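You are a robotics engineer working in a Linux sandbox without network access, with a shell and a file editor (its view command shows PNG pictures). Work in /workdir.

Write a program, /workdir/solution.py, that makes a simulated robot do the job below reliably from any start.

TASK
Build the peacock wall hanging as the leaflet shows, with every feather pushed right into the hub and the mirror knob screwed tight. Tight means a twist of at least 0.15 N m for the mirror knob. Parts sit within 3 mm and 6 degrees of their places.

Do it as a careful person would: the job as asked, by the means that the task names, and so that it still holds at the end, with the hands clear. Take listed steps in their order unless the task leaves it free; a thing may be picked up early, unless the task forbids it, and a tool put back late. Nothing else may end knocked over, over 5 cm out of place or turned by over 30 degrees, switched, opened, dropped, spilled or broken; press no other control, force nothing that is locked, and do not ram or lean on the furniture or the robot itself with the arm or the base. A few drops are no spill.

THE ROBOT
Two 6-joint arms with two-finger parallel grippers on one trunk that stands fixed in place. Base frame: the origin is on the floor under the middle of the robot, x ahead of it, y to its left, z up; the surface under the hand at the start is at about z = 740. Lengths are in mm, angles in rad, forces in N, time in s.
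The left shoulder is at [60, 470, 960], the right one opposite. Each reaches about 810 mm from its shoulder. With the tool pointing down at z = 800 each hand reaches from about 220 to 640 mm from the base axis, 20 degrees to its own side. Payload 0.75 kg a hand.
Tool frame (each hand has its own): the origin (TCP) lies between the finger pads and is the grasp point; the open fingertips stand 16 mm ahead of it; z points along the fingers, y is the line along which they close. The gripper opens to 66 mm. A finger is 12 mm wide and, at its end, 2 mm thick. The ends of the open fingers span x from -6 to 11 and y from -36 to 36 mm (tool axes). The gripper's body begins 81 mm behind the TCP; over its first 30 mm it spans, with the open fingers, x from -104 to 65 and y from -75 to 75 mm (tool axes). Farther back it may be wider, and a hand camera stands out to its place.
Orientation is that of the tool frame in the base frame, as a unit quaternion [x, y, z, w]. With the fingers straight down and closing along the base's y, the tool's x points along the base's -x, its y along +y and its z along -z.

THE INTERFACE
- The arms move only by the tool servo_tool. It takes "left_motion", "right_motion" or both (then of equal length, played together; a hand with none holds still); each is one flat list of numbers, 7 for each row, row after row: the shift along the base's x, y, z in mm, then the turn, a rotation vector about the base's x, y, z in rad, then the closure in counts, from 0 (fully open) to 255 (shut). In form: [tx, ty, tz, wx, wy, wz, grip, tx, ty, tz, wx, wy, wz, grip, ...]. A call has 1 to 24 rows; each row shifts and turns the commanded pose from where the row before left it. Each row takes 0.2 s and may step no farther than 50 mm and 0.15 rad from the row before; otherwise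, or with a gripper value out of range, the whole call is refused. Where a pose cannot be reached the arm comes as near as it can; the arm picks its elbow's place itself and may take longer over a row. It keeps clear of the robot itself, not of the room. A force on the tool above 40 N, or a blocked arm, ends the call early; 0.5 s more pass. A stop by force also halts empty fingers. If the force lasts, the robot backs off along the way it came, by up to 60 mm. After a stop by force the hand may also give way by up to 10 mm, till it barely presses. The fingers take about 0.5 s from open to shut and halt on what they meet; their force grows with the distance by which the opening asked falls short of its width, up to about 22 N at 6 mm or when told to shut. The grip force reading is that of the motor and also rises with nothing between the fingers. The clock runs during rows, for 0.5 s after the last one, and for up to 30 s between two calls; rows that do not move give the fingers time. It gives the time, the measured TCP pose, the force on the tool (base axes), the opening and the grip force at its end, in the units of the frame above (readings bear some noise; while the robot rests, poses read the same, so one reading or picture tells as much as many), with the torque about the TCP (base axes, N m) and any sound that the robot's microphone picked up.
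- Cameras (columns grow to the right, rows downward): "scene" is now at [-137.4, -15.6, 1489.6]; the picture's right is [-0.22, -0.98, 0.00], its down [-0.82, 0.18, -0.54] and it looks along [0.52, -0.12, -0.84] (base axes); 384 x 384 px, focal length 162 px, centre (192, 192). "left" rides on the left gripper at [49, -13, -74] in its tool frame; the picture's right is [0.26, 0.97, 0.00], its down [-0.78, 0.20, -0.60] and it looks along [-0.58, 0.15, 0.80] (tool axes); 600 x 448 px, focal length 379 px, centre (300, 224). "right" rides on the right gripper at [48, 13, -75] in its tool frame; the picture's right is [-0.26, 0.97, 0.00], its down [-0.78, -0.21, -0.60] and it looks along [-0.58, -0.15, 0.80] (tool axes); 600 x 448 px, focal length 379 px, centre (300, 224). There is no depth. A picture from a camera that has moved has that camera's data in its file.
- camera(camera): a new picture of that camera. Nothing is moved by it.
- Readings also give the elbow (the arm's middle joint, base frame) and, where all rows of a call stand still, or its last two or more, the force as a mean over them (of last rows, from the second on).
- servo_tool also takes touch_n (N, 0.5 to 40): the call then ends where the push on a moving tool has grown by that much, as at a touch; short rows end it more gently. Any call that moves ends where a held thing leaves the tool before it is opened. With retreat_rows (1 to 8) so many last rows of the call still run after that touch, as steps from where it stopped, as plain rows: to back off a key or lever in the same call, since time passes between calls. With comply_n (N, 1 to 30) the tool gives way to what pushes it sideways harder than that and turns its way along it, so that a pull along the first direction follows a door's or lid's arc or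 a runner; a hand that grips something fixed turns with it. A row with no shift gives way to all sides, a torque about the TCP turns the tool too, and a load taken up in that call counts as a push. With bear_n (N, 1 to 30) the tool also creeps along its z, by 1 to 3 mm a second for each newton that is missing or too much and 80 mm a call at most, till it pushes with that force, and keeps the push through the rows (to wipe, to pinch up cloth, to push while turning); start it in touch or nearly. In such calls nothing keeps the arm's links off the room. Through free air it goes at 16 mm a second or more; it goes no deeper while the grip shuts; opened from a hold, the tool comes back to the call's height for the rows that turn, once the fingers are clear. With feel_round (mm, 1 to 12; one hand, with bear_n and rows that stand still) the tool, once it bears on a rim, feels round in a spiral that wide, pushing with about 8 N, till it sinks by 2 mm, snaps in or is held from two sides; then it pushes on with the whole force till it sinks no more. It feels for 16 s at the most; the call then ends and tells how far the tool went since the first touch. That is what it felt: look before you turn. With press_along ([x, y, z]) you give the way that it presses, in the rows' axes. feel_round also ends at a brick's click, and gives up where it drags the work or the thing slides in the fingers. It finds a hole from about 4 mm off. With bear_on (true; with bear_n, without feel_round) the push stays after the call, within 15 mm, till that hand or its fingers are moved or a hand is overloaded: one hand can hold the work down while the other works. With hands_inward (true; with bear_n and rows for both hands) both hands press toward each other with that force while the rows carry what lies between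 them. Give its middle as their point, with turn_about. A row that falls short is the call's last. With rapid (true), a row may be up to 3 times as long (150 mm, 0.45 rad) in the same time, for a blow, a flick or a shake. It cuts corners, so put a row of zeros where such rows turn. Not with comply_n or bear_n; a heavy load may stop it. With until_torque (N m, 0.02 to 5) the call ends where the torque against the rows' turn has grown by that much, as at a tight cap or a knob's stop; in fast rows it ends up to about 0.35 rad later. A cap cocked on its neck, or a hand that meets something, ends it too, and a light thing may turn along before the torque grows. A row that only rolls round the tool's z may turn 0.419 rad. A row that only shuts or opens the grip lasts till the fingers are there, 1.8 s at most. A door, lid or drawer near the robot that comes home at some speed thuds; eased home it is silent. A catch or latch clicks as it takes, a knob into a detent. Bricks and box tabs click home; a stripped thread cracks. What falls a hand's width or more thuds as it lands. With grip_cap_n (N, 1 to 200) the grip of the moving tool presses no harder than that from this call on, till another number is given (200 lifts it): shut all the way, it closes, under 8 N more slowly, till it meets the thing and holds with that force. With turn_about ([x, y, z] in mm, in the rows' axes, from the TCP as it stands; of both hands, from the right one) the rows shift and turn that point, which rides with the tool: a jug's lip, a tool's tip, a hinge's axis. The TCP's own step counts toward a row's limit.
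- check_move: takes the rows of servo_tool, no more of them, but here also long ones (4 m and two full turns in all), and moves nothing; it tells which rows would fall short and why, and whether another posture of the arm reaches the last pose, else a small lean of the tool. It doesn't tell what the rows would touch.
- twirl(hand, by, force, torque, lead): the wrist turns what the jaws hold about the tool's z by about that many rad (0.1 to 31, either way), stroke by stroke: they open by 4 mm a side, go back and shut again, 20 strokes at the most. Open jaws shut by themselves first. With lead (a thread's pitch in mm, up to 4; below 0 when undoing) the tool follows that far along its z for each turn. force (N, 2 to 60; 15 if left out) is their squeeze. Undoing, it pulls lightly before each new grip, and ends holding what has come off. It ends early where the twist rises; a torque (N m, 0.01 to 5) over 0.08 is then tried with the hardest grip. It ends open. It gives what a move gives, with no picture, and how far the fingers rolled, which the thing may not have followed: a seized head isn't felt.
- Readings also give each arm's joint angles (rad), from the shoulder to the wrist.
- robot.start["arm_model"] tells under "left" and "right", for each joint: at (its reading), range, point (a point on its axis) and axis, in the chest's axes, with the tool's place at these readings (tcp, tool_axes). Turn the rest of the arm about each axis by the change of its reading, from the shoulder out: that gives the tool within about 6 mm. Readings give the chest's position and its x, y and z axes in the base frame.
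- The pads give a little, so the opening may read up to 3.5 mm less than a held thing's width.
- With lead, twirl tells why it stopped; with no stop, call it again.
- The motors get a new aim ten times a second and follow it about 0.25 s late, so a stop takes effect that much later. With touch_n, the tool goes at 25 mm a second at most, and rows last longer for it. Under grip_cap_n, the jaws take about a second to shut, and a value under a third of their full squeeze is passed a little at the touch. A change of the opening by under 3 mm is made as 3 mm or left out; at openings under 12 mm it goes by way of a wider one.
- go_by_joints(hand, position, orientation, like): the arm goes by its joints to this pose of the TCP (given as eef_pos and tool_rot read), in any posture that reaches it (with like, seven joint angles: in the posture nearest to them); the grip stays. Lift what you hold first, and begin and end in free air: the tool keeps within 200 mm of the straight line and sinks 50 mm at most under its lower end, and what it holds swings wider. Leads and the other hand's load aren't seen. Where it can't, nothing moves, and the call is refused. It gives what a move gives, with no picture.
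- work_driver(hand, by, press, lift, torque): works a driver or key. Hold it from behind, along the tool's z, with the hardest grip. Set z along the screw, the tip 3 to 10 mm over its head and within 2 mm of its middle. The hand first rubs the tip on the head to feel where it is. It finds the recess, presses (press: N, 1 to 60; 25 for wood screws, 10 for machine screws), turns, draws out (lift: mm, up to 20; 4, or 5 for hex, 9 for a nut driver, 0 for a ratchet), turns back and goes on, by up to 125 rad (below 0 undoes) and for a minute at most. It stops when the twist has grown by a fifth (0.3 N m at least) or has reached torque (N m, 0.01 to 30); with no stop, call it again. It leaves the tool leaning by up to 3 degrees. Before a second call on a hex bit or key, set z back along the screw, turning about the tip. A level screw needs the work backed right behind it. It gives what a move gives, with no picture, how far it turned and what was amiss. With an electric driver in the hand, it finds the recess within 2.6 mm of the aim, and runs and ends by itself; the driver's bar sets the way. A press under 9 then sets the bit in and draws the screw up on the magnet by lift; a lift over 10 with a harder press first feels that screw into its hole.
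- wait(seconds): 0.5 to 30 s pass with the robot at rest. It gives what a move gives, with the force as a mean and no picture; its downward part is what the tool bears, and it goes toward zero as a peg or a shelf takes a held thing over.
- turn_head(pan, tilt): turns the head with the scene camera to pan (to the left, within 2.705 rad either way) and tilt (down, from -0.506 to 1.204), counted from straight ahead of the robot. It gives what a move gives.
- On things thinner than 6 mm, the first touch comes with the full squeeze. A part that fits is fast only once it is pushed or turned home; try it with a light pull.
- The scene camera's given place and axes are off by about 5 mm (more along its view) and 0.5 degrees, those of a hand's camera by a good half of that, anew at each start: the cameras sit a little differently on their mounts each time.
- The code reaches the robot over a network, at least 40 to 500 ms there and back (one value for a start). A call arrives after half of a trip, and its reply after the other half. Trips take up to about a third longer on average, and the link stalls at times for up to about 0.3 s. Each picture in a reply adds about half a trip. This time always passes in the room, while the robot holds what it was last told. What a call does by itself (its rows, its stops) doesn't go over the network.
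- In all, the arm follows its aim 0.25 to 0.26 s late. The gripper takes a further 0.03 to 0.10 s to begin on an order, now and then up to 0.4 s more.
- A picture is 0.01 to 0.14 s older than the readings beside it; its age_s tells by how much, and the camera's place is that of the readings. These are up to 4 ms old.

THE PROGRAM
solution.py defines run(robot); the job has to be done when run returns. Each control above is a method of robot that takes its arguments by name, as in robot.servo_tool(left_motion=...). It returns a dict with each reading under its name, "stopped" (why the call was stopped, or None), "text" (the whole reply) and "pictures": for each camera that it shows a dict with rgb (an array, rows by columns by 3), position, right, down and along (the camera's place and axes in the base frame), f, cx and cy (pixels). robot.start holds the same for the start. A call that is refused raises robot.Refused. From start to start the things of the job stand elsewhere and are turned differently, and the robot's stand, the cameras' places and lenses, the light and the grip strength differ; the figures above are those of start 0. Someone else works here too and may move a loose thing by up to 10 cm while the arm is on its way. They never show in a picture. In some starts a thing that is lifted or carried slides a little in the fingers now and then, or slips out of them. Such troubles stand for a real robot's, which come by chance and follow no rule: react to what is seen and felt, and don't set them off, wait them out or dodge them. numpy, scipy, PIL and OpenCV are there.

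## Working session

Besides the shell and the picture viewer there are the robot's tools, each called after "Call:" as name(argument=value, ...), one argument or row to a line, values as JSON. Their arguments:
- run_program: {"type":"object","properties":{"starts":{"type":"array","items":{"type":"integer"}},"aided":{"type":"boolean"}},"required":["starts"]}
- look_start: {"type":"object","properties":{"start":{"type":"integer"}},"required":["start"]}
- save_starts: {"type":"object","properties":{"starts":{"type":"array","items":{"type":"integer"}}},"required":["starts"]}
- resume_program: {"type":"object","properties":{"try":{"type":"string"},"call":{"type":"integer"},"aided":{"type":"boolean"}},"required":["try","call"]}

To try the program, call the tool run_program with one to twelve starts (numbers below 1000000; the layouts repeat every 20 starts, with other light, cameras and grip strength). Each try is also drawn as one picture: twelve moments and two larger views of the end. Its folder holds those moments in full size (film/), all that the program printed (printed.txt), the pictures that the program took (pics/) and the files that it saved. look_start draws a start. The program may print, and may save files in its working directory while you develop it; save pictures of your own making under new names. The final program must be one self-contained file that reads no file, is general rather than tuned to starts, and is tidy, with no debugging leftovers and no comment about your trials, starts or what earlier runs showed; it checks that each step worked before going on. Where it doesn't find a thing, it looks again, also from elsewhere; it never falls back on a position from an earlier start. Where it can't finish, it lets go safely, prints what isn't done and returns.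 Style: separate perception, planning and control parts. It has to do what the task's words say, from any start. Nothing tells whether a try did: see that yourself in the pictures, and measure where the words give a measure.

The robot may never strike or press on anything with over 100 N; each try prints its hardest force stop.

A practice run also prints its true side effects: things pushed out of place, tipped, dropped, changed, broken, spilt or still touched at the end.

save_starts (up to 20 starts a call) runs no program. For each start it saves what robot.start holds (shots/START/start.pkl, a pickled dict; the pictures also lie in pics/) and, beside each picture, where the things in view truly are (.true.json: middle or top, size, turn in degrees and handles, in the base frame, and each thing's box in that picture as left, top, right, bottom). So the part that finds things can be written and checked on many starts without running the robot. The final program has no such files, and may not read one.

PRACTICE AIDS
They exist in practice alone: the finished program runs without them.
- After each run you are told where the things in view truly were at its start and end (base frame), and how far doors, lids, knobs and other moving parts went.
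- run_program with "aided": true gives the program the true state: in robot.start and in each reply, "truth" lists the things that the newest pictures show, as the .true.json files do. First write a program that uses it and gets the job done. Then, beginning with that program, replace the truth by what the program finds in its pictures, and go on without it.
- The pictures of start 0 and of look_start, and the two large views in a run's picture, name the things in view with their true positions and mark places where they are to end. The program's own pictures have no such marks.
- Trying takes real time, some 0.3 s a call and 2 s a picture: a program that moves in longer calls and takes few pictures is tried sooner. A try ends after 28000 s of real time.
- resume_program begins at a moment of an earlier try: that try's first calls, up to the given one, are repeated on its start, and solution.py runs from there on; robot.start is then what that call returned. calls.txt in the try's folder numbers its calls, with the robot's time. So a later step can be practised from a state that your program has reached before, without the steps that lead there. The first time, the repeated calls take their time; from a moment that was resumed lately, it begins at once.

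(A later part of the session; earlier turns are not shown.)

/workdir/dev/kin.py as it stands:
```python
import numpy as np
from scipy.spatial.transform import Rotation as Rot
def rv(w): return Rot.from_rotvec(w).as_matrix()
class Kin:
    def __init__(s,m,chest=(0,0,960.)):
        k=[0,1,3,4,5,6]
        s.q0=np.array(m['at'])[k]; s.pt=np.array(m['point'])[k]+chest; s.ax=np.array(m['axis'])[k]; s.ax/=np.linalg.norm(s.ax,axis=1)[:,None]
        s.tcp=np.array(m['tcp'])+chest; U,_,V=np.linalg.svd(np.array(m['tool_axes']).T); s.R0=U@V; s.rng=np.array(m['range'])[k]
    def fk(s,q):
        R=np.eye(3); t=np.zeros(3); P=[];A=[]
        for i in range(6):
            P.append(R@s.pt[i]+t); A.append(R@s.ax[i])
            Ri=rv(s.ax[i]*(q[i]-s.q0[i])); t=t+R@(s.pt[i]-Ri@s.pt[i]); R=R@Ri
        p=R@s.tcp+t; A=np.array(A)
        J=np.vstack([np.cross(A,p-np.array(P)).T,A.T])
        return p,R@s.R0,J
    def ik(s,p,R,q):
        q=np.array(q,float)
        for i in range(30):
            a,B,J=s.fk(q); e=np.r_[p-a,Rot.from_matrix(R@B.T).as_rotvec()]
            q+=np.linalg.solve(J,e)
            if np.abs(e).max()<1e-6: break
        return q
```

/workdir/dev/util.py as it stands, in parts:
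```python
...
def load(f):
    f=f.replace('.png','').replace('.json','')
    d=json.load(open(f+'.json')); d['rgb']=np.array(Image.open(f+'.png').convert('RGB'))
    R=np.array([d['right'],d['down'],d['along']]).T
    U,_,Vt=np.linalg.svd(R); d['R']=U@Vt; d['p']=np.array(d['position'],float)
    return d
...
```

```bash
cd /workdir; python3 - <<'EOF'
import sys,pickle,re; sys.path.insert(0,'dev')
from kin import *
np.set_printoptions(precision=3, suppress=True, linewidth=200)
for s in(0,7):
  S=pickle.load(open(f'shots/{s}/start.pkl','rb'))
  for h in('left','right'):
    K=Kin(S['arm_model'][h],np.zeros(3)); p,R,J=K.fk(np.zeros(6))
    Rr=np.eye(3); t=np.zeros(3); P=[]
    for i in range(6):
        P.append(Rr@K.pt[i]+t); Ri=rv(K.ax[i]*(-K.q0[i])); t=t+Rr@(K.pt[i]-Ri@K.pt[i]); Rr=Rr@Ri
    print(h,p,R.round(3).tolist(),'\n',np.array(P).round(1).tolist(),'\n',J[3:].T.round(3).tolist())
print([pickle.load(open(f'shots/{s}/start.pkl','rb'))['chest position'] for s in range(0,20,3)])
EOF
```

```text
left [119.505 469.996 799.716] [[1.0, 0.001, -0.001], [-0.001, 1.0, -0.0], [0.001, 0.0, 1.0]] 
 [[60.0, 470.0, -48.1], [60.0, 470.0, 0.0], [119.6, 470.0, 300.0], [119.6, 470.0, 499.9], [119.5, 470.0, 600.0], [119.6, 470.1, 704.7]] 
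 [[0.0, 0.0, -1.0], [-0.0, 1.0, 0.0], [-0.0, 1.0, -0.0], [-0.0, 0.0, -1.0], [-0.0, 1.0, 0.0], [-0.0, 0.0, -1.0]]
right [ 119.403 -470.044  799.628] [[1.0, -0.001, -0.001], [0.001, 1.0, -0.0], [0.001, 0.0, 1.0]] 
 [[60.0, -470.0, -48.0], [60.0, -470.0, 0.0], [119.6, -470.0, 300.0], [119.5, -470.0, 499.9], [119.5, -470.0, 599.9], [119.5, -470.0, 704.6]] 
 [[0.0, 0.0, 1.0], [0.0, 1.0, 0.0], [0.0, 1.0, -0.0], [-0.0, 0.0, 1.0], [0.0, 1.0, 0.0], [-0.0, -0.0, 1.0]]
left [119.426 469.998 799.71 ] [[1.0, 0.001, -0.001], [-0.001, 1.0, -0.0], [0.001, 0.0, 1.0]] 
 [[60.0, 470.0, -48.0], [60.0, 470.0, 0.0], [119.5, 470.0, 300.0], [119.5, 470.0, 500.0], [119.5, 470.0, 600.0], [119.6, 470.0, 704.7]] 
 [[0.0, 0.0, -1.0], [-0.0, 1.0, 0.0], [-0.0, 1.0, -0.0], [-0.0, -0.0, -1.0], [-0.0, 1.0, -0.0], [-0.0, 0.0, -1.0]]
right [ 119.461 -470.033  799.792] [[1.0, -0.001, -0.001], [0.001, 1.0, -0.0], [0.001, 0.0, 1.0]] 
 [[60.0, -470.0, -48.0], [60.0, -470.0, 0.0], [119.5, -470.0, 300.0], [119.6, -470.0, 500.1], [119.6, -470.0, 600.1], [119.6, -470.0, 704.8]] 
 [[0.0, 0.0, 1.0], [-0.0, 1.0, 0.0], [-0.0, 1.0, 0.0], [-0.0, -0.0, 1.0], [0.0, 1.0, 0.0], [0.0, -0.0, 1.0]]
[[-0.1, -0.0, 959.7], [0.0, 0.1, 960.0], [-0.2, 0.0, 960.1], [-0.1, 0.0, 960.0], [-0.2, 0.0, 959.8], [-0.2, -0.1, 960.0], [-0.1, -0.1, 959.8]]
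```

```bash
cd /workdir && ls -la . dev runs && cat dev/base.py dev/kin.py dev/util.py
```

```text
.:
total 36
drwxr-xr-x  8 agent agent 4096 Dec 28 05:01 .
drwxr-xr-x 22 root  root  4096 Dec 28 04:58 ..
drwxr-xr-x  2 agent agent 4096 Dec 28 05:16 dev
drwxr-xr-x  2 agent agent 4096 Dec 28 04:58 pics
drwxr-xr-x  8 agent agent 4096 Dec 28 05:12 runs
drwxr-xr-x 22 agent agent 4096 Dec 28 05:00 shots
-rw-r--r--  1 agent agent 2540 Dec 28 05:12 solution.py
drwxr-xr-x  3 agent agent 4096 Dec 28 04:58 start0
drwxr-xr-x  2 agent agent 4096 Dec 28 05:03 v

dev:
total 80
drwxr-xr-x 2 agent agent 4096 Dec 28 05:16 .
drwxr-xr-x 8 agent agent 4096 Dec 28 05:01 ..
-rw-r--r-- 1 agent agent 3683 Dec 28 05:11 ba_board.py
-rw-r--r-- 1 agent agent 2816 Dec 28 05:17 ba_fing.py
-rw-r--r-- 1 agent agent 6584 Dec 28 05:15 ba_parts.py
-rw-r--r-- 1 agent agent 1645 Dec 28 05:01 base.py
-rw-r--r-- 1 agent agent 2466 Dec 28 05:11 board_ba.pkl
-rw-r--r-- 1 agent agent  731 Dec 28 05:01 e1.py
-rw-r--r-- 1 agent agent 1274 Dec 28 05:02 e2.py
-rw-r--r-- 1 agent agent 1228 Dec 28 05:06 e3.py
-rw-r--r-- 1 agent agent  895 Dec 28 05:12 e4.py
-rw-r--r-- 1 agent agent 4787 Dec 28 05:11 edge0.py
-rw-r--r-- 1 agent agent 1053 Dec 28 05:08 kin.py
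-rw-r--r-- 1 agent agent 1018 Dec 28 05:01 mont.py
-rw-r--r-- 1 agent agent 2667 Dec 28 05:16 parts.pkl
-rw-r--r-- 1 agent agent  976 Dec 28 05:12 t1.py
-rw-r--r-- 1 agent agent  789 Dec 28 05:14 t2.py
-rw-r--r-- 1 agent agent 1825 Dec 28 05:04 util.py

runs:
total 32
drwxr-xr-x 8 agent agent 4096 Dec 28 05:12 .
drwxr-xr-x 8 agent agent 4096 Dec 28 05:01 ..
drwxr-xr-x 3 agent agent 4096 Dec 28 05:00 002_start1
drwxr-xr-x 4 agent agent 4096 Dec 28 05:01 003_start0
drwxr-xr-x 4 agent agent 4096 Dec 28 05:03 004_start0
drwxr-xr-x 4 agent agent 4096 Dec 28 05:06 005_start0
drwxr-xr-x 4 agent agent 4096 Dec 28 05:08 006_start0
drwxr-xr-x 4 agent agent 4096 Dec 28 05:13 007_start0
import numpy as np, pickle, json
from scipy.spatial.transform import Rotation as Rot
np.set_printoptions(precision=2, suppress=True, linewidth=160)
DOWN = np.diag([-1., 1., -1.])
def Rz(a): return Rot.from_rotvec([0,0,a]).as_matrix()
def Ry(a): return Rot.from_rotvec([0,a,0]).as_matrix()
def Rx(a): return Rot.from_rotvec([a,0,0]).as_matrix()
class Arm:
    def __init__(s, robot, name):
        s.r=robot; s.n=name; s.last=robot.start
        s.p=np.array(robot.start[name+'_eef_pos'],float)
        s.R=Rot.from_quat(robot.start[name+'_tool_rot']).as_matrix()
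        s.g=0
    def meas(s):
        return np.array(s.last[s.n+'_eef_pos'],float), Rot.from_quat(s.last[s.n+'_tool_rot']).as_matrix()
    def go(s,p=None,R=None,g=None,step=30,rstep=0.12,hold=0,**kw):
        p=s.p if p is None else np.array(p,float); R=s.R if R is None else R
        if g is not None: s.g=g
        d=p-s.p; w=Rot.from_matrix(R@s.R.T).as_rotvec()
        n=int(max(1,np.ceil(np.linalg.norm(d)/step),np.ceil(np.linalg.norm(w)/rstep)))
        rows=[list(d/n)+list(w/n)+[s.g]]*n+[[0]*6+[s.g]]*hold
        for i in range(0,len(rows),24):
            s.last=s.r.servo_tool(**{s.n+'_motion':[float(v) for r in rows[i:i+24] for v in r]},**kw)
            if s.last['stopped']: print('STOP',s.last['stopped']); break
        s.p=p; s.R=R
        mp,mR=s.meas()
        print(s.n,'cmd',p,'err',mp-p,np.degrees(Rot.from_matrix(mR@R.T).as_rotvec()),'F',s.last[s.n+'_ft_force'],'w',s.last[s.n+'_gripper_width'],'q',s.last[s.n+'_joint angles'],'t',s.last['time'], list(s.last['pictures']))
        return s.last
    def pic(s):
        r=s.r.camera(camera=s.n); return r
import numpy as np
from scipy.spatial.transform import Rotation as Rot
def rv(w): return Rot.from_rotvec(w).as_matrix()
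class Kin:
    def __init__(s,m,chest=(0,0,960.)):
        k=[0,1,3,4,5,6]
        s.q0=np.array(m['at'])[k]; s.pt=np.array(m['point'])[k]+chest; s.ax=np.array(m['axis'])[k]; s.ax/=np.linalg.norm(s.ax,axis=1)[:,None]
        s.tcp=np.array(m['tcp'])+chest; U,_,V=np.linalg.svd(np.array(m['tool_axes']).T); s.R0=U@V; s.rng=np.array(m['range'])[k]
    def fk(s,q):
        R=np.eye(3); t=np.zeros(3); P=[];A=[]
        for i in range(6):
            P.append(R@s.pt[i]+t); A.append(R@s.ax[i])
            Ri=rv(s.ax[i]*(q[i]-s.q0[i])); t=t+R@(s.pt[i]-Ri@s.pt[i]); R=R@Ri
        p=R@s.tcp+t; A=np.array(A)
        J=np.vstack([np.cross(A,p-np.array(P)).T,A.T])
        return p,R@s.R0,J
    def ik(s,p,R,q):
        q=np.array(q,float)
        for i in range(30):
            a,B,J=s.fk(q); e=np.r_[p-a,Rot.from_matrix(R@B.T).as_rotvec()]
            q+=np.linalg.solve(J,e)
            if np.abs(e).max()<1e-6: break
        return q
import numpy as np, json, cv2, glob
from PIL import Image
from scipy.spatial.transform import Rotation as Rot
np.set_printoptions(precision=2, suppress=True, linewidth=170)
def load(f):
    f=f.replace('.png','').replace('.json','')
    d=json.load(open(f+'.json')); d['rgb']=np.array(Image.open(f+'.png').convert('RGB'))
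    R=np.array([d['right'],d['down'],d['along']]).T
    U,_,Vt=np.linalg.svd(R); d['R']=U@Vt; d['p']=np.array(d['position'],float)
    return d
def proj(d,P,R=None,p=None):
    R=d['R'] if R is None else R; p=d['p'] if p is None else p
    q=(np.asarray(P,float)-p)@R
    return np.stack([d['cx']+d['f']*q[...,0]/q[...,2], d['cy']+d['f']*q[...,1]/q[...,2]],-1)
def back(d,uv,z,R=None,p=None):
    R=d['R'] if R is None else R; p=d['p'] if p is None else p
    uv=np.asarray(uv,float)
    r=np.stack([(uv[...,0]-d['cx'])/d['f'],(uv[...,1]-d['cy'])/d['f'],np.ones(uv.shape[:-1])],-1)@R.T
    return p+r*((z-p[2])/r[...,2])[...,None]
def rect(d,x0,x1,y0,y1,z,s,R=None,p=None,off=-0.5):
    xs=x0+(np.arange(int((x1-x0)*s))+.5)/s; ys=y1-(np.arange(int((y1-y0)*s))+.5)/s
    X,Y=np.meshgrid(xs,ys); uv=proj(d,np.stack([X,Y,np.full_like(X,z)],-1),R,p).astype(np.float32)+off
    return cv2.remap(d['rgb'],uv[...,0],uv[...,1],cv2.INTER_CUBIC)
def grid(im,x0,y1,s,step=10):
    im=im.copy(); h,w=im.shape[:2]; o=im.copy()
    for x in range(int(np.ceil(x0/step))*step,int(x0+w/s),step):
        u=int(round((x-x0)*s-.5)); cv2.line(o,(u,0),(u,h),(255,255,255),1); cv2.putText(im,str(x),(u+1,10),0,.35,(255,0,0))
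    for y in range(int(y1//step)*step,int(y1-h/s),-step):
        v=int(round((y1-y)*s-.5)); cv2.line(o,(0,v),(w,v),(255,255,255),1); cv2.putText(im,str(y),(0,v-1),0,.35,(255,0,0))
    return cv2.addWeighted(im,.75,o,.25,0)
def save(im,f='v/m.png'): Image.fromarray(np.ascontiguousarray(im)).save(f)
```

```bash
cd /workdir && cat dev/edge0.py dev/ba_board.py dev/ba_parts.py dev/ba_fing.py
```

```text
from util import *
from scipy.optimize import least_squares
COL=dict(cream=(225,210,170),gold=(185,145,50),green=(55,130,70),teal=(45,135,140),purple=(110,65,130),pink=(215,70,120),yellow=(235,185,35),dot=(120,100,65),wood=(185,145,100),wall=(110,85,35),dark=(30,25,15),peg=(165,125,85),grey=(170,170,170),
  fgreen=(35,115,60),fteal=(30,130,130),orange=(225,100,40),blue=(45,70,165),white=(230,230,225),brown=(130,45,20))
LUM=np.ones((3,3))/3
WM=np.eye(3)-0.85*LUM
def measure(img,uv,nrm,d,wid,reach,sig=1.1):
    n=len(uv); st=0.5; K=12
    t=np.arange(-int(reach/st)-K,int(reach/st)+K+1)*st
    tan=np.stack([-nrm[:,1],nrm[:,0]],1)
    prof=0
    for o in(-.8,0,.8):
        xy=(uv[:,None]+t[None,:,None]*nrm[:,None]+o*tan[:,None]-.5).astype(np.float32)
        prof=prof+cv2.remap(img,xy[...,0],xy[...,1],cv2.INTER_LINEAR,borderMode=cv2.BORDER_REPLICATE)/3
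    k=np.arange(-K,K+1)*st
    s=np.where(wid>0,np.clip(wid/2,1.1,2.2),sig)[:,None]
    g=np.exp(-k**2/2/s**2)
    ker=np.where(wid[:,None]>0,(1-k**2/s**2)*g,k*g); ker-=g*ker.sum(1,keepdims=True)/g.sum(1,keepdims=True)
    ker/=np.clip(ker,0,None).sum(1,keepdims=True)
    win=np.lib.stride_tricks.sliding_window_view
    lin=np.einsum('ntck,nk->ntc',win(prof,2*K+1,1),ker)
    lg=np.einsum('ntck,nk->ntc',win(np.log(prof+12),2*K+1,1),ker)
    w=d@WM; dd=(w*d).sum(1); w=w/dd[:,None]
    sc=np.einsum('ntc,nc->nt',lg,w)
    cos=sc*np.sqrt(dd)[:,None]/np.sqrt(np.einsum('ntc,cd,ntd->nt',lg,WM,lg)+1e-9)
    tt=t[K:-K]
    val=np.minimum(sc,1)*np.clip(cos,0,1)**2*np.exp(-.5*(tt/(reach*.9))**2)
    pk=np.zeros_like(sc,bool); pk[:,1:-1]=(sc[:,1:-1]>=sc[:,:-2])&(sc[:,1:-1]>sc[:,2:])
    i=np.argmax(val*pk,1); r=np.arange(n); q=(val*pk)[r,i]
    mean=win(prof,9,1)[r,i+K-4].mean(-1)+12
    sl=np.einsum('ntc,nc->nt',lin,w/mean)
    for _ in range(3):
        i=np.clip(i,1,len(tt)-2); i=i+(sl[r,i+1]>sl[r,i])*1-((sl[r,i-1]>sl[r,i])&(sl[r,i+1]<=sl[r,i]))*1
    i=np.clip(i,1,len(tt)-2)
    a,b,c=sl[r,i-1],sl[r,i],sl[r,i+1]
    off=tt[i]+st*np.clip(.5*(a-c)/np.minimum(a-2*b+c,-1e-9),-1,1)
    return off,q
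def dl(a,b): return np.log(np.array(COL[b])+12.)-np.log(np.array(COL[a])+12.)
class M:
    def __init__(s): s.P=[];s.T=[];s.d=[];s.w=[];s.tag=[]
    def add(s,P,T,a,b,w=0,tag=''):
        P=np.atleast_2d(P); T=np.broadcast_to(T,P.shape)
        s.P+=list(P); s.T+=list(T); s.d+=[dl(a,b)]*len(P); s.w+=[w]*len(P); s.tag+=[tag]*len(P)
    def line(s,p,q,n,a,b,w=0,tag=''):
        p=np.array(p,float);q=np.array(q,float); u=(np.arange(n)+.5)/n
        s.add(p+u[:,None]*(q-p),(q-p)/np.linalg.norm(q-p),a,b,w,tag)
    def arc(s,c,r,a0,a1,n,a,b,w=0,tag='',ry=None):
        t=np.radians(a0+(a1-a0)*(np.arange(n)+.5)/n); ry=r if ry is None else ry
        T=np.c_[-r*np.sin(t),ry*np.cos(t),0*t]
        s.add(np.array(c)+np.c_[r*np.cos(t),ry*np.sin(t),0*t],T/np.linalg.norm(T,axis=1)[:,None],a,b,w,tag)
    def done(s):
        for k in('P','T','d','w','tag'): setattr(s,k,np.array(getattr(s,k)))
        return s
def view(d,m,R,p):
    uv=proj(d,m.P,R,p); t=proj(d,m.P+.1*m.T,R,p)-uv; t/=np.linalg.norm(t,axis=1)[:,None]
    nrm=np.stack([-t[:,1],t[:,0]],1)   # a is on the left of T seen from above
    side=np.cross(m.T,[0,0,1.]); wid=np.abs(((proj(d,m.P+.1*side,R,p)-uv)*nrm).sum(1))*10*m.w
    z=((m.P-p)@R)[:,2]
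    ok=(z>20)&(uv[:,0]>5)&(uv[:,0]<2*d['cx']-5)&(uv[:,1]>5)&(uv[:,1]<2*d['cy']-5)
    return uv,nrm,wid,ok
def finger_mask(d):
    g=cv2.GaussianBlur(d['rgb'],(0,0),1.5).max(2)<58
    g=cv2.morphologyEx(g.astype(np.uint8),cv2.MORPH_OPEN,np.ones((15,15)))
    return cv2.dilate(g,np.ones((11,11)))>0
def obs(d,m,R,p,reach,vis=None):
    uv,nrm,wid,ok=view(d,m,R,p)
    if 'fm' not in d: d['fm']=finger_mask(d); d['img']=d['rgb'].astype(np.float32)
    I=np.flatnonzero(ok&(True if vis is None else vis)); I=I[~d['fm'][uv[I,1].astype(int),uv[I,0].astype(int)]]
    off,q=measure(d['img'],uv[I],nrm[I],m.d[I],wid[I],reach)
    g=q>.2
    return I[g],(uv[I]+off[:,None]*nrm[I])[g],nrm[I][g],q[g]
def upd(R,p,x,c): 
    Q=Rot.from_rotvec(x[3:6]/100).as_matrix(); return Q@R,c+Q@(p-c)+x[:3]
def fit(d,m,R,p,reaches=(20,12,8,4,3,2.5),visf=None,prior=.02):
    for reach in reaches:
        I,u,n,q=obs(d,m,R,p,reach,None if visf is None else visf(m,p)); c=m.P[I].mean(0)
        f=lambda x: np.r_[((proj(d,m.P[I],*upd(R,p,x,c))-u)*n).sum(1),x*prior]
        r=least_squares(f,np.zeros(6),loss='cauchy',f_scale=reach/6); R,p=upd(R,p,r.x,c)
    return R,p,(I,u,n,r.fun[:-6])
def draw(d,m,R,p,ob,s=2):
    im=cv2.resize(d['rgb'],None,fx=s,fy=s,interpolation=cv2.INTER_CUBIC); uv,_,_,ok=view(d,m,R,p)
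    good=np.zeros(len(uv),bool); good[ob[0][np.abs(ob[3])<1]]=True
    for i in np.flatnonzero(ok): cv2.circle(im,tuple((uv[i]*s*16-8).astype(int)),20,(0,255,0) if good[i] else (255,0,0),-1,cv2.LINE_AA,4)
    return im
from edge0 import *
import pickle
P0=dict(H=15,Rh=52,Ri=36,sw=3.5,bx=38,by=-43,d0=57,dd=6,Rb=144.3,yb=-54.3,fx=113,fy=-27,fr=4.8,a0=10,da=20,cy=0,cx=52,Hs=11,ms=4.5,ye=-58)
def board(g):
    m=M(); H=g['H']
    for k in range(9):
        a=np.radians(g['a0']+g['da']*k); e=np.array([np.cos(a),np.sin(a),0]); s=np.array([-e[1],e[0],0]); z=np.array([0,0,H]); c='teal' if k%2 else 'green'
        m.line(z+e*38-s*g['sw'],z+e*50-s*g['sw'],5,c,'gold',tag='top'); m.line(z+e*50+s*g['sw'],z+e*38+s*g['sw'],5,c,'gold',tag='top')
        m.line(z+e*g['Ri']+s*2,z+e*g['Ri']-s*2,2,c,'gold',tag='top')
        for j in range(4):
            for T in(e,s): m.add(e*(g['d0']+j*g['dd']),T,'cream','dot',1.5,tag='dot')
    m.arc((0,0,H),g['Rh'],0,180,40,'gold','cream',tag='hub')
    m.line((-g['cx'],g['cy'],H),(-g['bx'],g['by'],H),10,'gold','cream',tag='hub'); m.line((-g['bx'],g['by'],H),(g['bx'],g['by'],H),14,'gold','cream',tag='hub'); m.line((g['bx'],g['by'],H),(g['cx'],g['cy'],H),10,'gold','cream',tag='hub')
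    for sx in(1,-1): m.arc((sx*g['fx'],g['fy'],0),g['fr'],0,360,8,'yellow','cream',tag='fl')
    for r,(a,b),tag in((g['Rb'],('cream','purple'),'rim'),):
        m.arc((0,0,0),r,0,180,90,a,b,2.5,tag); m.line((-r,0,0),(-r,-48,0),10,a,b,2.5,tag); m.line((r,-48,0),(r,0,0),10,a,b,2.5,tag); m.line((-135,g['yb'],0),(135,g['yb'],0),54,a,b,2.5,tag)
    m.arc((0,0,0),148,0,180,90,'cream','wood',tag='edge'); m.line((-135,g['ye'],0),(135,g['ye'],0),54,'cream','wood',tag='edge')
    return m.done()
def visf(m,p):
    out=np.cross(m.T,[0,0,1.]); facing=((p-m.P)*out).sum(1)>0
    v=~(((m.tag=='hub')|(m.tag=='edge'))&facing)
    top=m.P+(p-m.P)*((15-m.P[:,2])/(p[2]-m.P[:,2]))[:,None]
    v&=~((m.P[:,2]<1)&(np.hypot(top[:,0],top[:,1])<54))
    return v
if __name__=='__main__':
    names=['021_right','023_right','025_right','028_right','030_right','034_right','036_right','042_left','044_left','046_left','049_left']
    Rb=Rot.from_rotvec([0,0,np.radians(9)]).as_matrix(); c=np.array([408,-76,748])+Rb@[0,-45,0]
    D=[load('runs/004_start0/pics/'+n) for n in names]; m=board(P0); poses=[]; ims=[]
    for d in D:
        R=Rb.T@d['R']; p=Rb.T@(d['p']-c); best=None
        for dx in(-12,-4,4,12):
          for dy in(-12,-4,4,12):
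            r=fit(d,m,R,p+[dx,dy,0],(16,8,4),visf,.1); n=(np.abs(r[2][3])<1).sum()
            if best is None or n>best[0]: best=(n,r)
        r=fit(d,m,*best[1][:2],(6,4,3),visf); poses.append(r[:2]); print(best[0],r[1]-p,np.degrees(Rot.from_matrix(r[0]@R.T).as_rotvec()))
    g=dict(P0); keys=[k for k in g if k not in('Hs','ms','cy')]
    for it,reach in enumerate((5,4,3,3)):
        m=board(g); O=[obs(d,m,R,p,reach,visf(m,p)) for d,(R,p) in zip(D,poses)]
        def f(x):
            mm=board({**g,**{k:g[k]+x[i] for i,k in enumerate(keys)}}); y=x[len(keys):].reshape(-1,6)
            return np.concatenate([((proj(d,mm.P[o[0]],*upd(R,p,y[j],np.zeros(3)))-o[1])*o[2]).sum(1) for j,(d,(R,p),o) in enumerate(zip(D,poses,O))]+[x*.01])
        r=least_squares(f,np.zeros(len(keys)+6*len(D)),loss='cauchy',f_scale=.5,max_nfev=15)
        g={**g,**{k:g[k]+r.x[i] for i,k in enumerate(keys)}}; y=r.x[len(keys):].reshape(-1,6); poses=[upd(R,p,y[j],np.zeros(3)) for j,(R,p) in enumerate(poses)]
        print({k:round(float(v),2) for k,v in g.items()},np.median(np.abs(r.fun)))
    m=board(g)
    for d,(R,p) in zip(D,poses):
        r=fit(d,m,R,p,(3,),visf); ims.append(draw(d,m,*r,s=1)); print(len(r[2][0]),np.median(np.abs(r[2][3])),p-Rb.T@(d['p']-c),np.degrees(Rot.from_matrix(R@(Rb.T@d['R']).T).as_rotvec()))
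    pickle.dump((names,poses,g),open('dev/board_ba.pkl','wb'))
    save(np.vstack([np.hstack(ims[0:3]),np.hstack([ims[5],ims[7],ims[9]])]))
from edge0 import *
import pickle,sys
def poly(m,pts,a,b,step=3,w=0,tag='',closed=True,z=10):
    pts=np.array(pts,float); n=len(pts)
    for i in range(n if closed else n-1):
        p,q=pts[i],pts[(i+1)%n]; k=poly.cnt.setdefault((tag,len(m.P)),max(1,int(round(np.linalg.norm(q-p)/step))))
        m.line(np.r_[p,z],np.r_[q,z],k,a,b,w,tag)
def feather(g,long):
    m=M(); o=g['out']; c='fgreen' if long else 'fteal'; mid='orange' if long else 'pink'
    poly(m,np.r_[o*[1,-1],o[::-1]],c,'grey',tag='out')
    m.line((g['mk'][0],-3,10),(g['mk'][0],3,10),3,c,'white',1.2); m.line((23,0,10),(75 if long else 39,0,10),14 if long else 6,c,'yellow',1.)
    for e,(a,b) in zip(g['eye'],(('yellow',c),(mid,'yellow'),('blue',mid))): m.arc((e[0],0,10),e[1],0,360,20,a,b,ry=e[2])
    return m.done()
def wing(g,sx):
    m=M(); S=np.array([sx,1]); o=(g['out']*S)[::sx]
    poly(m,o,'orange','grey',tag='out')
    for s in g['st']: poly(m,s*S,'orange','yellow',w=1.3,closed=False,tag='s')
    for h in((22,-6),(26,-26)): m.arc((sx*h[0],h[1],10),g['hr'][0],0,360,12,'dark','orange',tag='hole')
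    return m.done()
def body(g,_):
    m=M(); poly(m,g['out'],'blue','grey',tag='out')
    for h in((0,-12),(0,22)): m.arc((h[0],h[1],10),g['hr'][0],0,360,12,'dark','blue',tag='hole')
    e=g['eye']; m.arc((e[0],e[1],10),e[2],0,360,10,'white','blue')
    poly(m,g['neck'],'blue','yellow',w=2,closed=False,tag='n'); poly(m,g['beak'],'blue','yellow',closed=False,tag='b')
    for x,y in g['dots']:
        for sx in(1,-1):
            for T in((1,0,0),(0,1,0)): m.add((sx*x,y,10),T,'blue','teal',1.8)
    return m.done()
def drop(m,p):
    out=np.cross(m.T,[0,0,1.]); f=(((p-m.P)*out).sum(1)>0)&(m.tag=='out'); return f
def ba(build,g,views,scale):
    g={k:np.array(v,float) for k,v in g.items()}; poly.cnt={}; poses=[]; D=[]
    def mod(g,var,f):
        m=build(g,var); m.P[f,2]=0; return m
    for n,c,yaw,off,var in views:
        d=load(n); Rb=Rot.from_rotvec([0,0,np.radians(yaw)]).as_matrix(); c=np.array(c,float)-Rb@np.r_[off,0]
        dR=Rot.from_rotvec(np.radians([-1,-1.8,1.5] if 'right' in n else [0,-2,-.5])).as_matrix()
        R=Rb.T@dR@d['R']; p=Rb.T@(d['p']+([-2,3,-4] if 'right' in n else [-3,-2,1])-c); m=mod(g,var,drop(build(g,var),p)); best=None
        for dx in range(-20,21,5):
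          for dy in range(-20,21,5):
            try: r=fit(d,m,R,p+[dx,dy,0],(12,6,3),None,.4); k=(np.abs(r[2][3])<1).sum()
            except Exception: continue
            if best is None or k>best[0]: best=(k,r)
        r=fit(d,m,*best[1][:2],(5,3)); poses.append(r[:2]); D.append((d,var)); print(n[-9:],best[0],len(m.P),r[1]-p)
    keys=list(g); sz=[g[k].size for k in keys]; N=sum(sz)
    def G(x): return {k:g[k]+v.reshape(g[k].shape) for k,v in zip(keys,np.split(x[:N],np.cumsum(sz)[:-1]))}
    for reach in(4,3,2.5):
        F=[drop(build(g,v),p) for (d,v),(R,p) in zip(D,poses)]
        O=[obs(d,mod(g,v,f),R,p,reach) for (d,v),f,(R,p) in zip(D,F,poses)]
        def f(x):
            gg=G(x); y=x[N:].reshape(-1,6); ms={v:build(gg,v).P for v in set(v for _,v in D)}; out=[]
            for j,((d,v),(R,p),o) in enumerate(zip(D,poses,O)):
                P=ms[v].copy(); P[F[j],2]=0
                out.append(((proj(d,P[o[0]],*upd(R,p,y[j],np.zeros(3)))-o[1])*o[2]).sum(1))
            return np.concatenate(out+[x[:N]*.3,x[N:]*.01,np.tile(scale(gg),20)*3])
        r=least_squares(f,np.zeros(N+6*len(D)),loss='cauchy',f_scale=.6,max_nfev=10)
        g=G(r.x); y=r.x[N:].reshape(-1,6); poses=[upd(R,p,y[j],np.zeros(3)) for j,(R,p) in enumerate(poses)]
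    print('med',np.median(np.abs(r.fun[:sum(len(o[0]) for o in O)])))
    for k in g: print(k,np.round(g[k],1).tolist())
    ims=[]
    for (d,v),(R,p) in list(zip(D,poses))[:4]:
        m=mod(g,v,drop(build(g,v),p)); r=fit(d,m,R,p,(2.5,)); ims.append(draw(d,m,*r,s=1)[64:384,130:470])
    return g,np.hstack(ims)
r7='runs/007_start0/pics/'
res={};I=[]
gl=dict(out=[(0,2.4),(3,4),(61,4),(72,9.5),(82,13.8),(87,14.9),(91,14.9),(95,13.5),(100,9.7),(104,5.3),(106,1.5)],mk=[20.5],eye=[(90,13,10.8),(89.4,9.3,7.8),(88.3,6,5)])
V=[(r7+n+'_left',(368,246,745),-91,(53,0),True) for n in('051','054','056','059')]+[(r7+'056_left',(310,247,745),-91,(53,0),True),(r7+'056_left',(426,245,745),-91,(53,0),True)]
res['long'],i=ba(feather,gl,V,lambda g:[g['out'][0,0],g['out'][-1,0]-106]); I.append(i)
gs=dict(out=[(0,2.4),(3,4),(30,4),(38,7.6),(45,11),(49,11.9),(52.5,11.9),(55.5,10.8),(59.3,7.8),(62.4,4.2),(64,1.2)],mk=[20.5],eye=[(51.3,10.6,9),(50.8,7.5,6.3),(49.8,4.7,3.9)])
V=[(r7+n+'_right',(300,-378,745),0,(32,0),False) for n in('005','007','009','012')]+[(r7+'009_right',(300,-434,745),0,(32,0),False),(r7+'012_right',(300,-322,745),0,(32,0),False)]
res['short'],i=ba(feather,gs,V,lambda g:[g['out'][0,0],g['out'][-1,0]-64]); I.append(i)
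px=lambda L,x0,y0:[((x-x0)/8,(y0-y)/8) for x,y in L]
wo=np.array(px([(745,620),(746,670),(757,730),(778,782),(805,822),(845,848),(900,864),(960,877),(1020,893),(1080,915),(1125,930),(1150,929),(1162,905),(1157,862),(1135,785),(1100,700),(1060,620),(1020,558),(975,513),(925,490),(870,481),(825,484),(785,510),(757,555)],960,720))+[32.2,-18.8]
st=np.array([px(s,960,720) for s in([(947,577),(1000,630),(1047,681)],[(962,652),(1020,699),(1068,745)],[(978,722),(1045,768),(1087,808)],[(995,796),(1068,832),(1109,874)])])+[32.2,-18.8]
V=[(r7+n+'_right',(411,-301,745),-90,(-32,-17),-1) for n in('015','017','020','023')]+[(r7+n+'_right',(499,-303,745),-90,(32,-17),1) for n in('025','027','030','033')]
res['wing'],i=ba(wing,dict(out=wo,st=st,hr=[3.3]),V,lambda g:[np.ptp(g['out'][:,1])-56,np.ptp(g['out'][:,0])-52]); I.append(i)
bp=lambda L:[((y-680)/8,(x-1604)/8-12) for x,y in L]
bo=bp([(1365,678),(1375,715),(1410,762),(1460,802),(1520,830),(1590,841),(1660,836),(1730,817),(1790,792),(1845,760),(1920,759),(1990,750),(2070,731),(2100,735),(2130,768),(2147,860),(2168,865),(2208,772),(2245,750),(2267,700),(2258,645),(2225,611),(2175,597),(2120,600),(2060,594),(2000,603),(1925,623),(1860,621),(1800,578),(1735,547),(1665,524),(1595,519),(1525,530),(1462,558),(1410,597),(1376,640)])
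dots=[((y-680)/8,(x-1604)/8-12) for x,y in[(1397,698),(1419,729),(1447,757),(1479,779),(1514,796),(1552,807),(1591,812),(1629,812),(1668,805),(1705,794),(1743,780),(1778,763)]]
gb=dict(out=bo,hr=[3.3],eye=[3,62,3.4],neck=bp([(2004,620),(2019,735)]),beak=bp([(2205,772),(2137,772)]),dots=dots)
V=[(r7+n+'_right',(477,-417,745),-90,(1,14.5),0) for n in('035','037','040','043')]
res['body'],i=ba(body,gb,V,lambda g:[np.ptp(g['out'][:,1])-113]); I.append(i)
pickle.dump(res,open('dev/parts.pkl','wb')); save(np.vstack(I))
from edge0 import *
import pickle
D=[]
def given(d,S,h):
    Rt=Rot.from_quat(S[h+'_tool_rot']).as_matrix(); return Rt.T@d['R'],Rt.T@(d['p']-S[h+'_eef_pos'])
for s in range(20):
    S=pickle.load(open(f'shots/{s}/start.pkl','rb'))
    for h in('left','right'):
        d=load(f'shots/{s}/pics/000_{h}'); R,p=given(d,S,h); D.append([d,R,p,S[h+'_gripper_width'],len(D)])
        if 0: print(h,p,R.T.round(3).tolist())
for n,w in(('062',33.),('065',9.9)): D.append([load(f'runs/007_start0/pics/{n}_left'),D[0][1],D[0][2],w,0])
g0=np.array([6,-6,16,16, 6+20*.35,2+20*.45, -6-20*.35, 0, 2.,0,0])
def model(g,w):
    P=[];T=[];sg=[]
    for s in(1,-1):
        S=np.array([1,s,1]); o=np.array([0,w/2+g[7],0])
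        A=np.array([g[0],0,g[2]]);B=np.array([g[1],g[10],g[3]]);A2=A+[0,g[8],0];A3=np.array([g[4],g[5],-4]);B3=np.array([g[6],g[9],-4])
        for a,b,u in((A3,A2,np.linspace(0,.9,10)),(A,B,np.linspace(.15,.85,8)),(B,B3,np.linspace(.1,1.2,10))):
            P+=list((a+u[:,None]*(b-a)+o)*S); T+=[(b-a)*S/np.linalg.norm(b-a)*s]*len(u)
    return np.array(P),np.array(T)
def ob(d,R,p,P,T,reach):
    uv=proj(d,P,R,p); t=proj(d,P+.1*T,R,p)-uv; t/=np.linalg.norm(t,axis=1)[:,None]; n=np.stack([-t[:,1],t[:,0]],1)
    off,q=measure(d['rgb'].astype(np.float32),uv,n,np.tile([1.,1,1],(len(P),1)),np.zeros(len(P)),reach)
    return uv+off[:,None]*n,n,q>.15
g=g0.copy(); X=np.zeros((40,6))
for reach in(40,30,20,12,8,5,3,3):
    O=[ob(d,*upd(R,p,X[k],p),*model(g,w),reach) for d,R,p,w,k in D]
    def res(j,g,x):
        d,R,p,w,k=D[j]; u,n,ok=O[j]
        if w<20: ok=ok&((np.arange(56)<28)|(np.arange(56)<38))
        return ((proj(d,model(g,w)[0],*upd(R,p,x,p))-u)*n).sum(1)*ok
    def f(x):
        y=x[11:].reshape(40,6); return np.concatenate([res(j,x[:11],y[D[j][4]]) for j in range(len(D))]+[(y/[2.5,2.5,2.5,.5,.5,.5]).ravel()*.3,(x[:11]-g0)*.05])
    sp=np.zeros((56*len(D)+240+11,251),bool); sp[:,:11]=1
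    for j in range(len(D)): sp[56*j:56*j+56,11+6*D[j][4]:17+6*D[j][4]]=1
    sp[56*len(D):56*len(D)+240,11:]=np.eye(240)
    from scipy.optimize._numdiff import approx_derivative
    x=np.r_[g,X.ravel()]
    for it in range(4):
        r0=f(x); J=approx_derivative(f,x,sparsity=sp,method='2-point',abs_step=1e-4).toarray(); w=1/(1+(r0/(reach/4))**2); w[56*len(D):]=1
        x=x-np.linalg.solve(J.T@(J*w[:,None]),J.T@(w*r0))
    g=x[:11]; X=x[11:].reshape(40,6)
    class r: fun=f(x)
    print(g,np.median(np.abs(r.fun[:56*len(D)])),np.mean([o[2].mean() for o in O]))
print(X[::2].mean(0),X[::2].std(0)); print(X[1::2].mean(0),X[1::2].std(0)); print(X[:4])
print([round(float(np.percentile(np.abs(res(j,g,X[D[j][4]])),80)),2) for j in range(len(D))])

for par in(0,1): print(np.array([res(j,g,X[j]) for j in range(par,40,2)]).mean(0).round(1))
print(res(40,g,X[0]).round(1)); print(res(41,g,X[0]).round(1))
```

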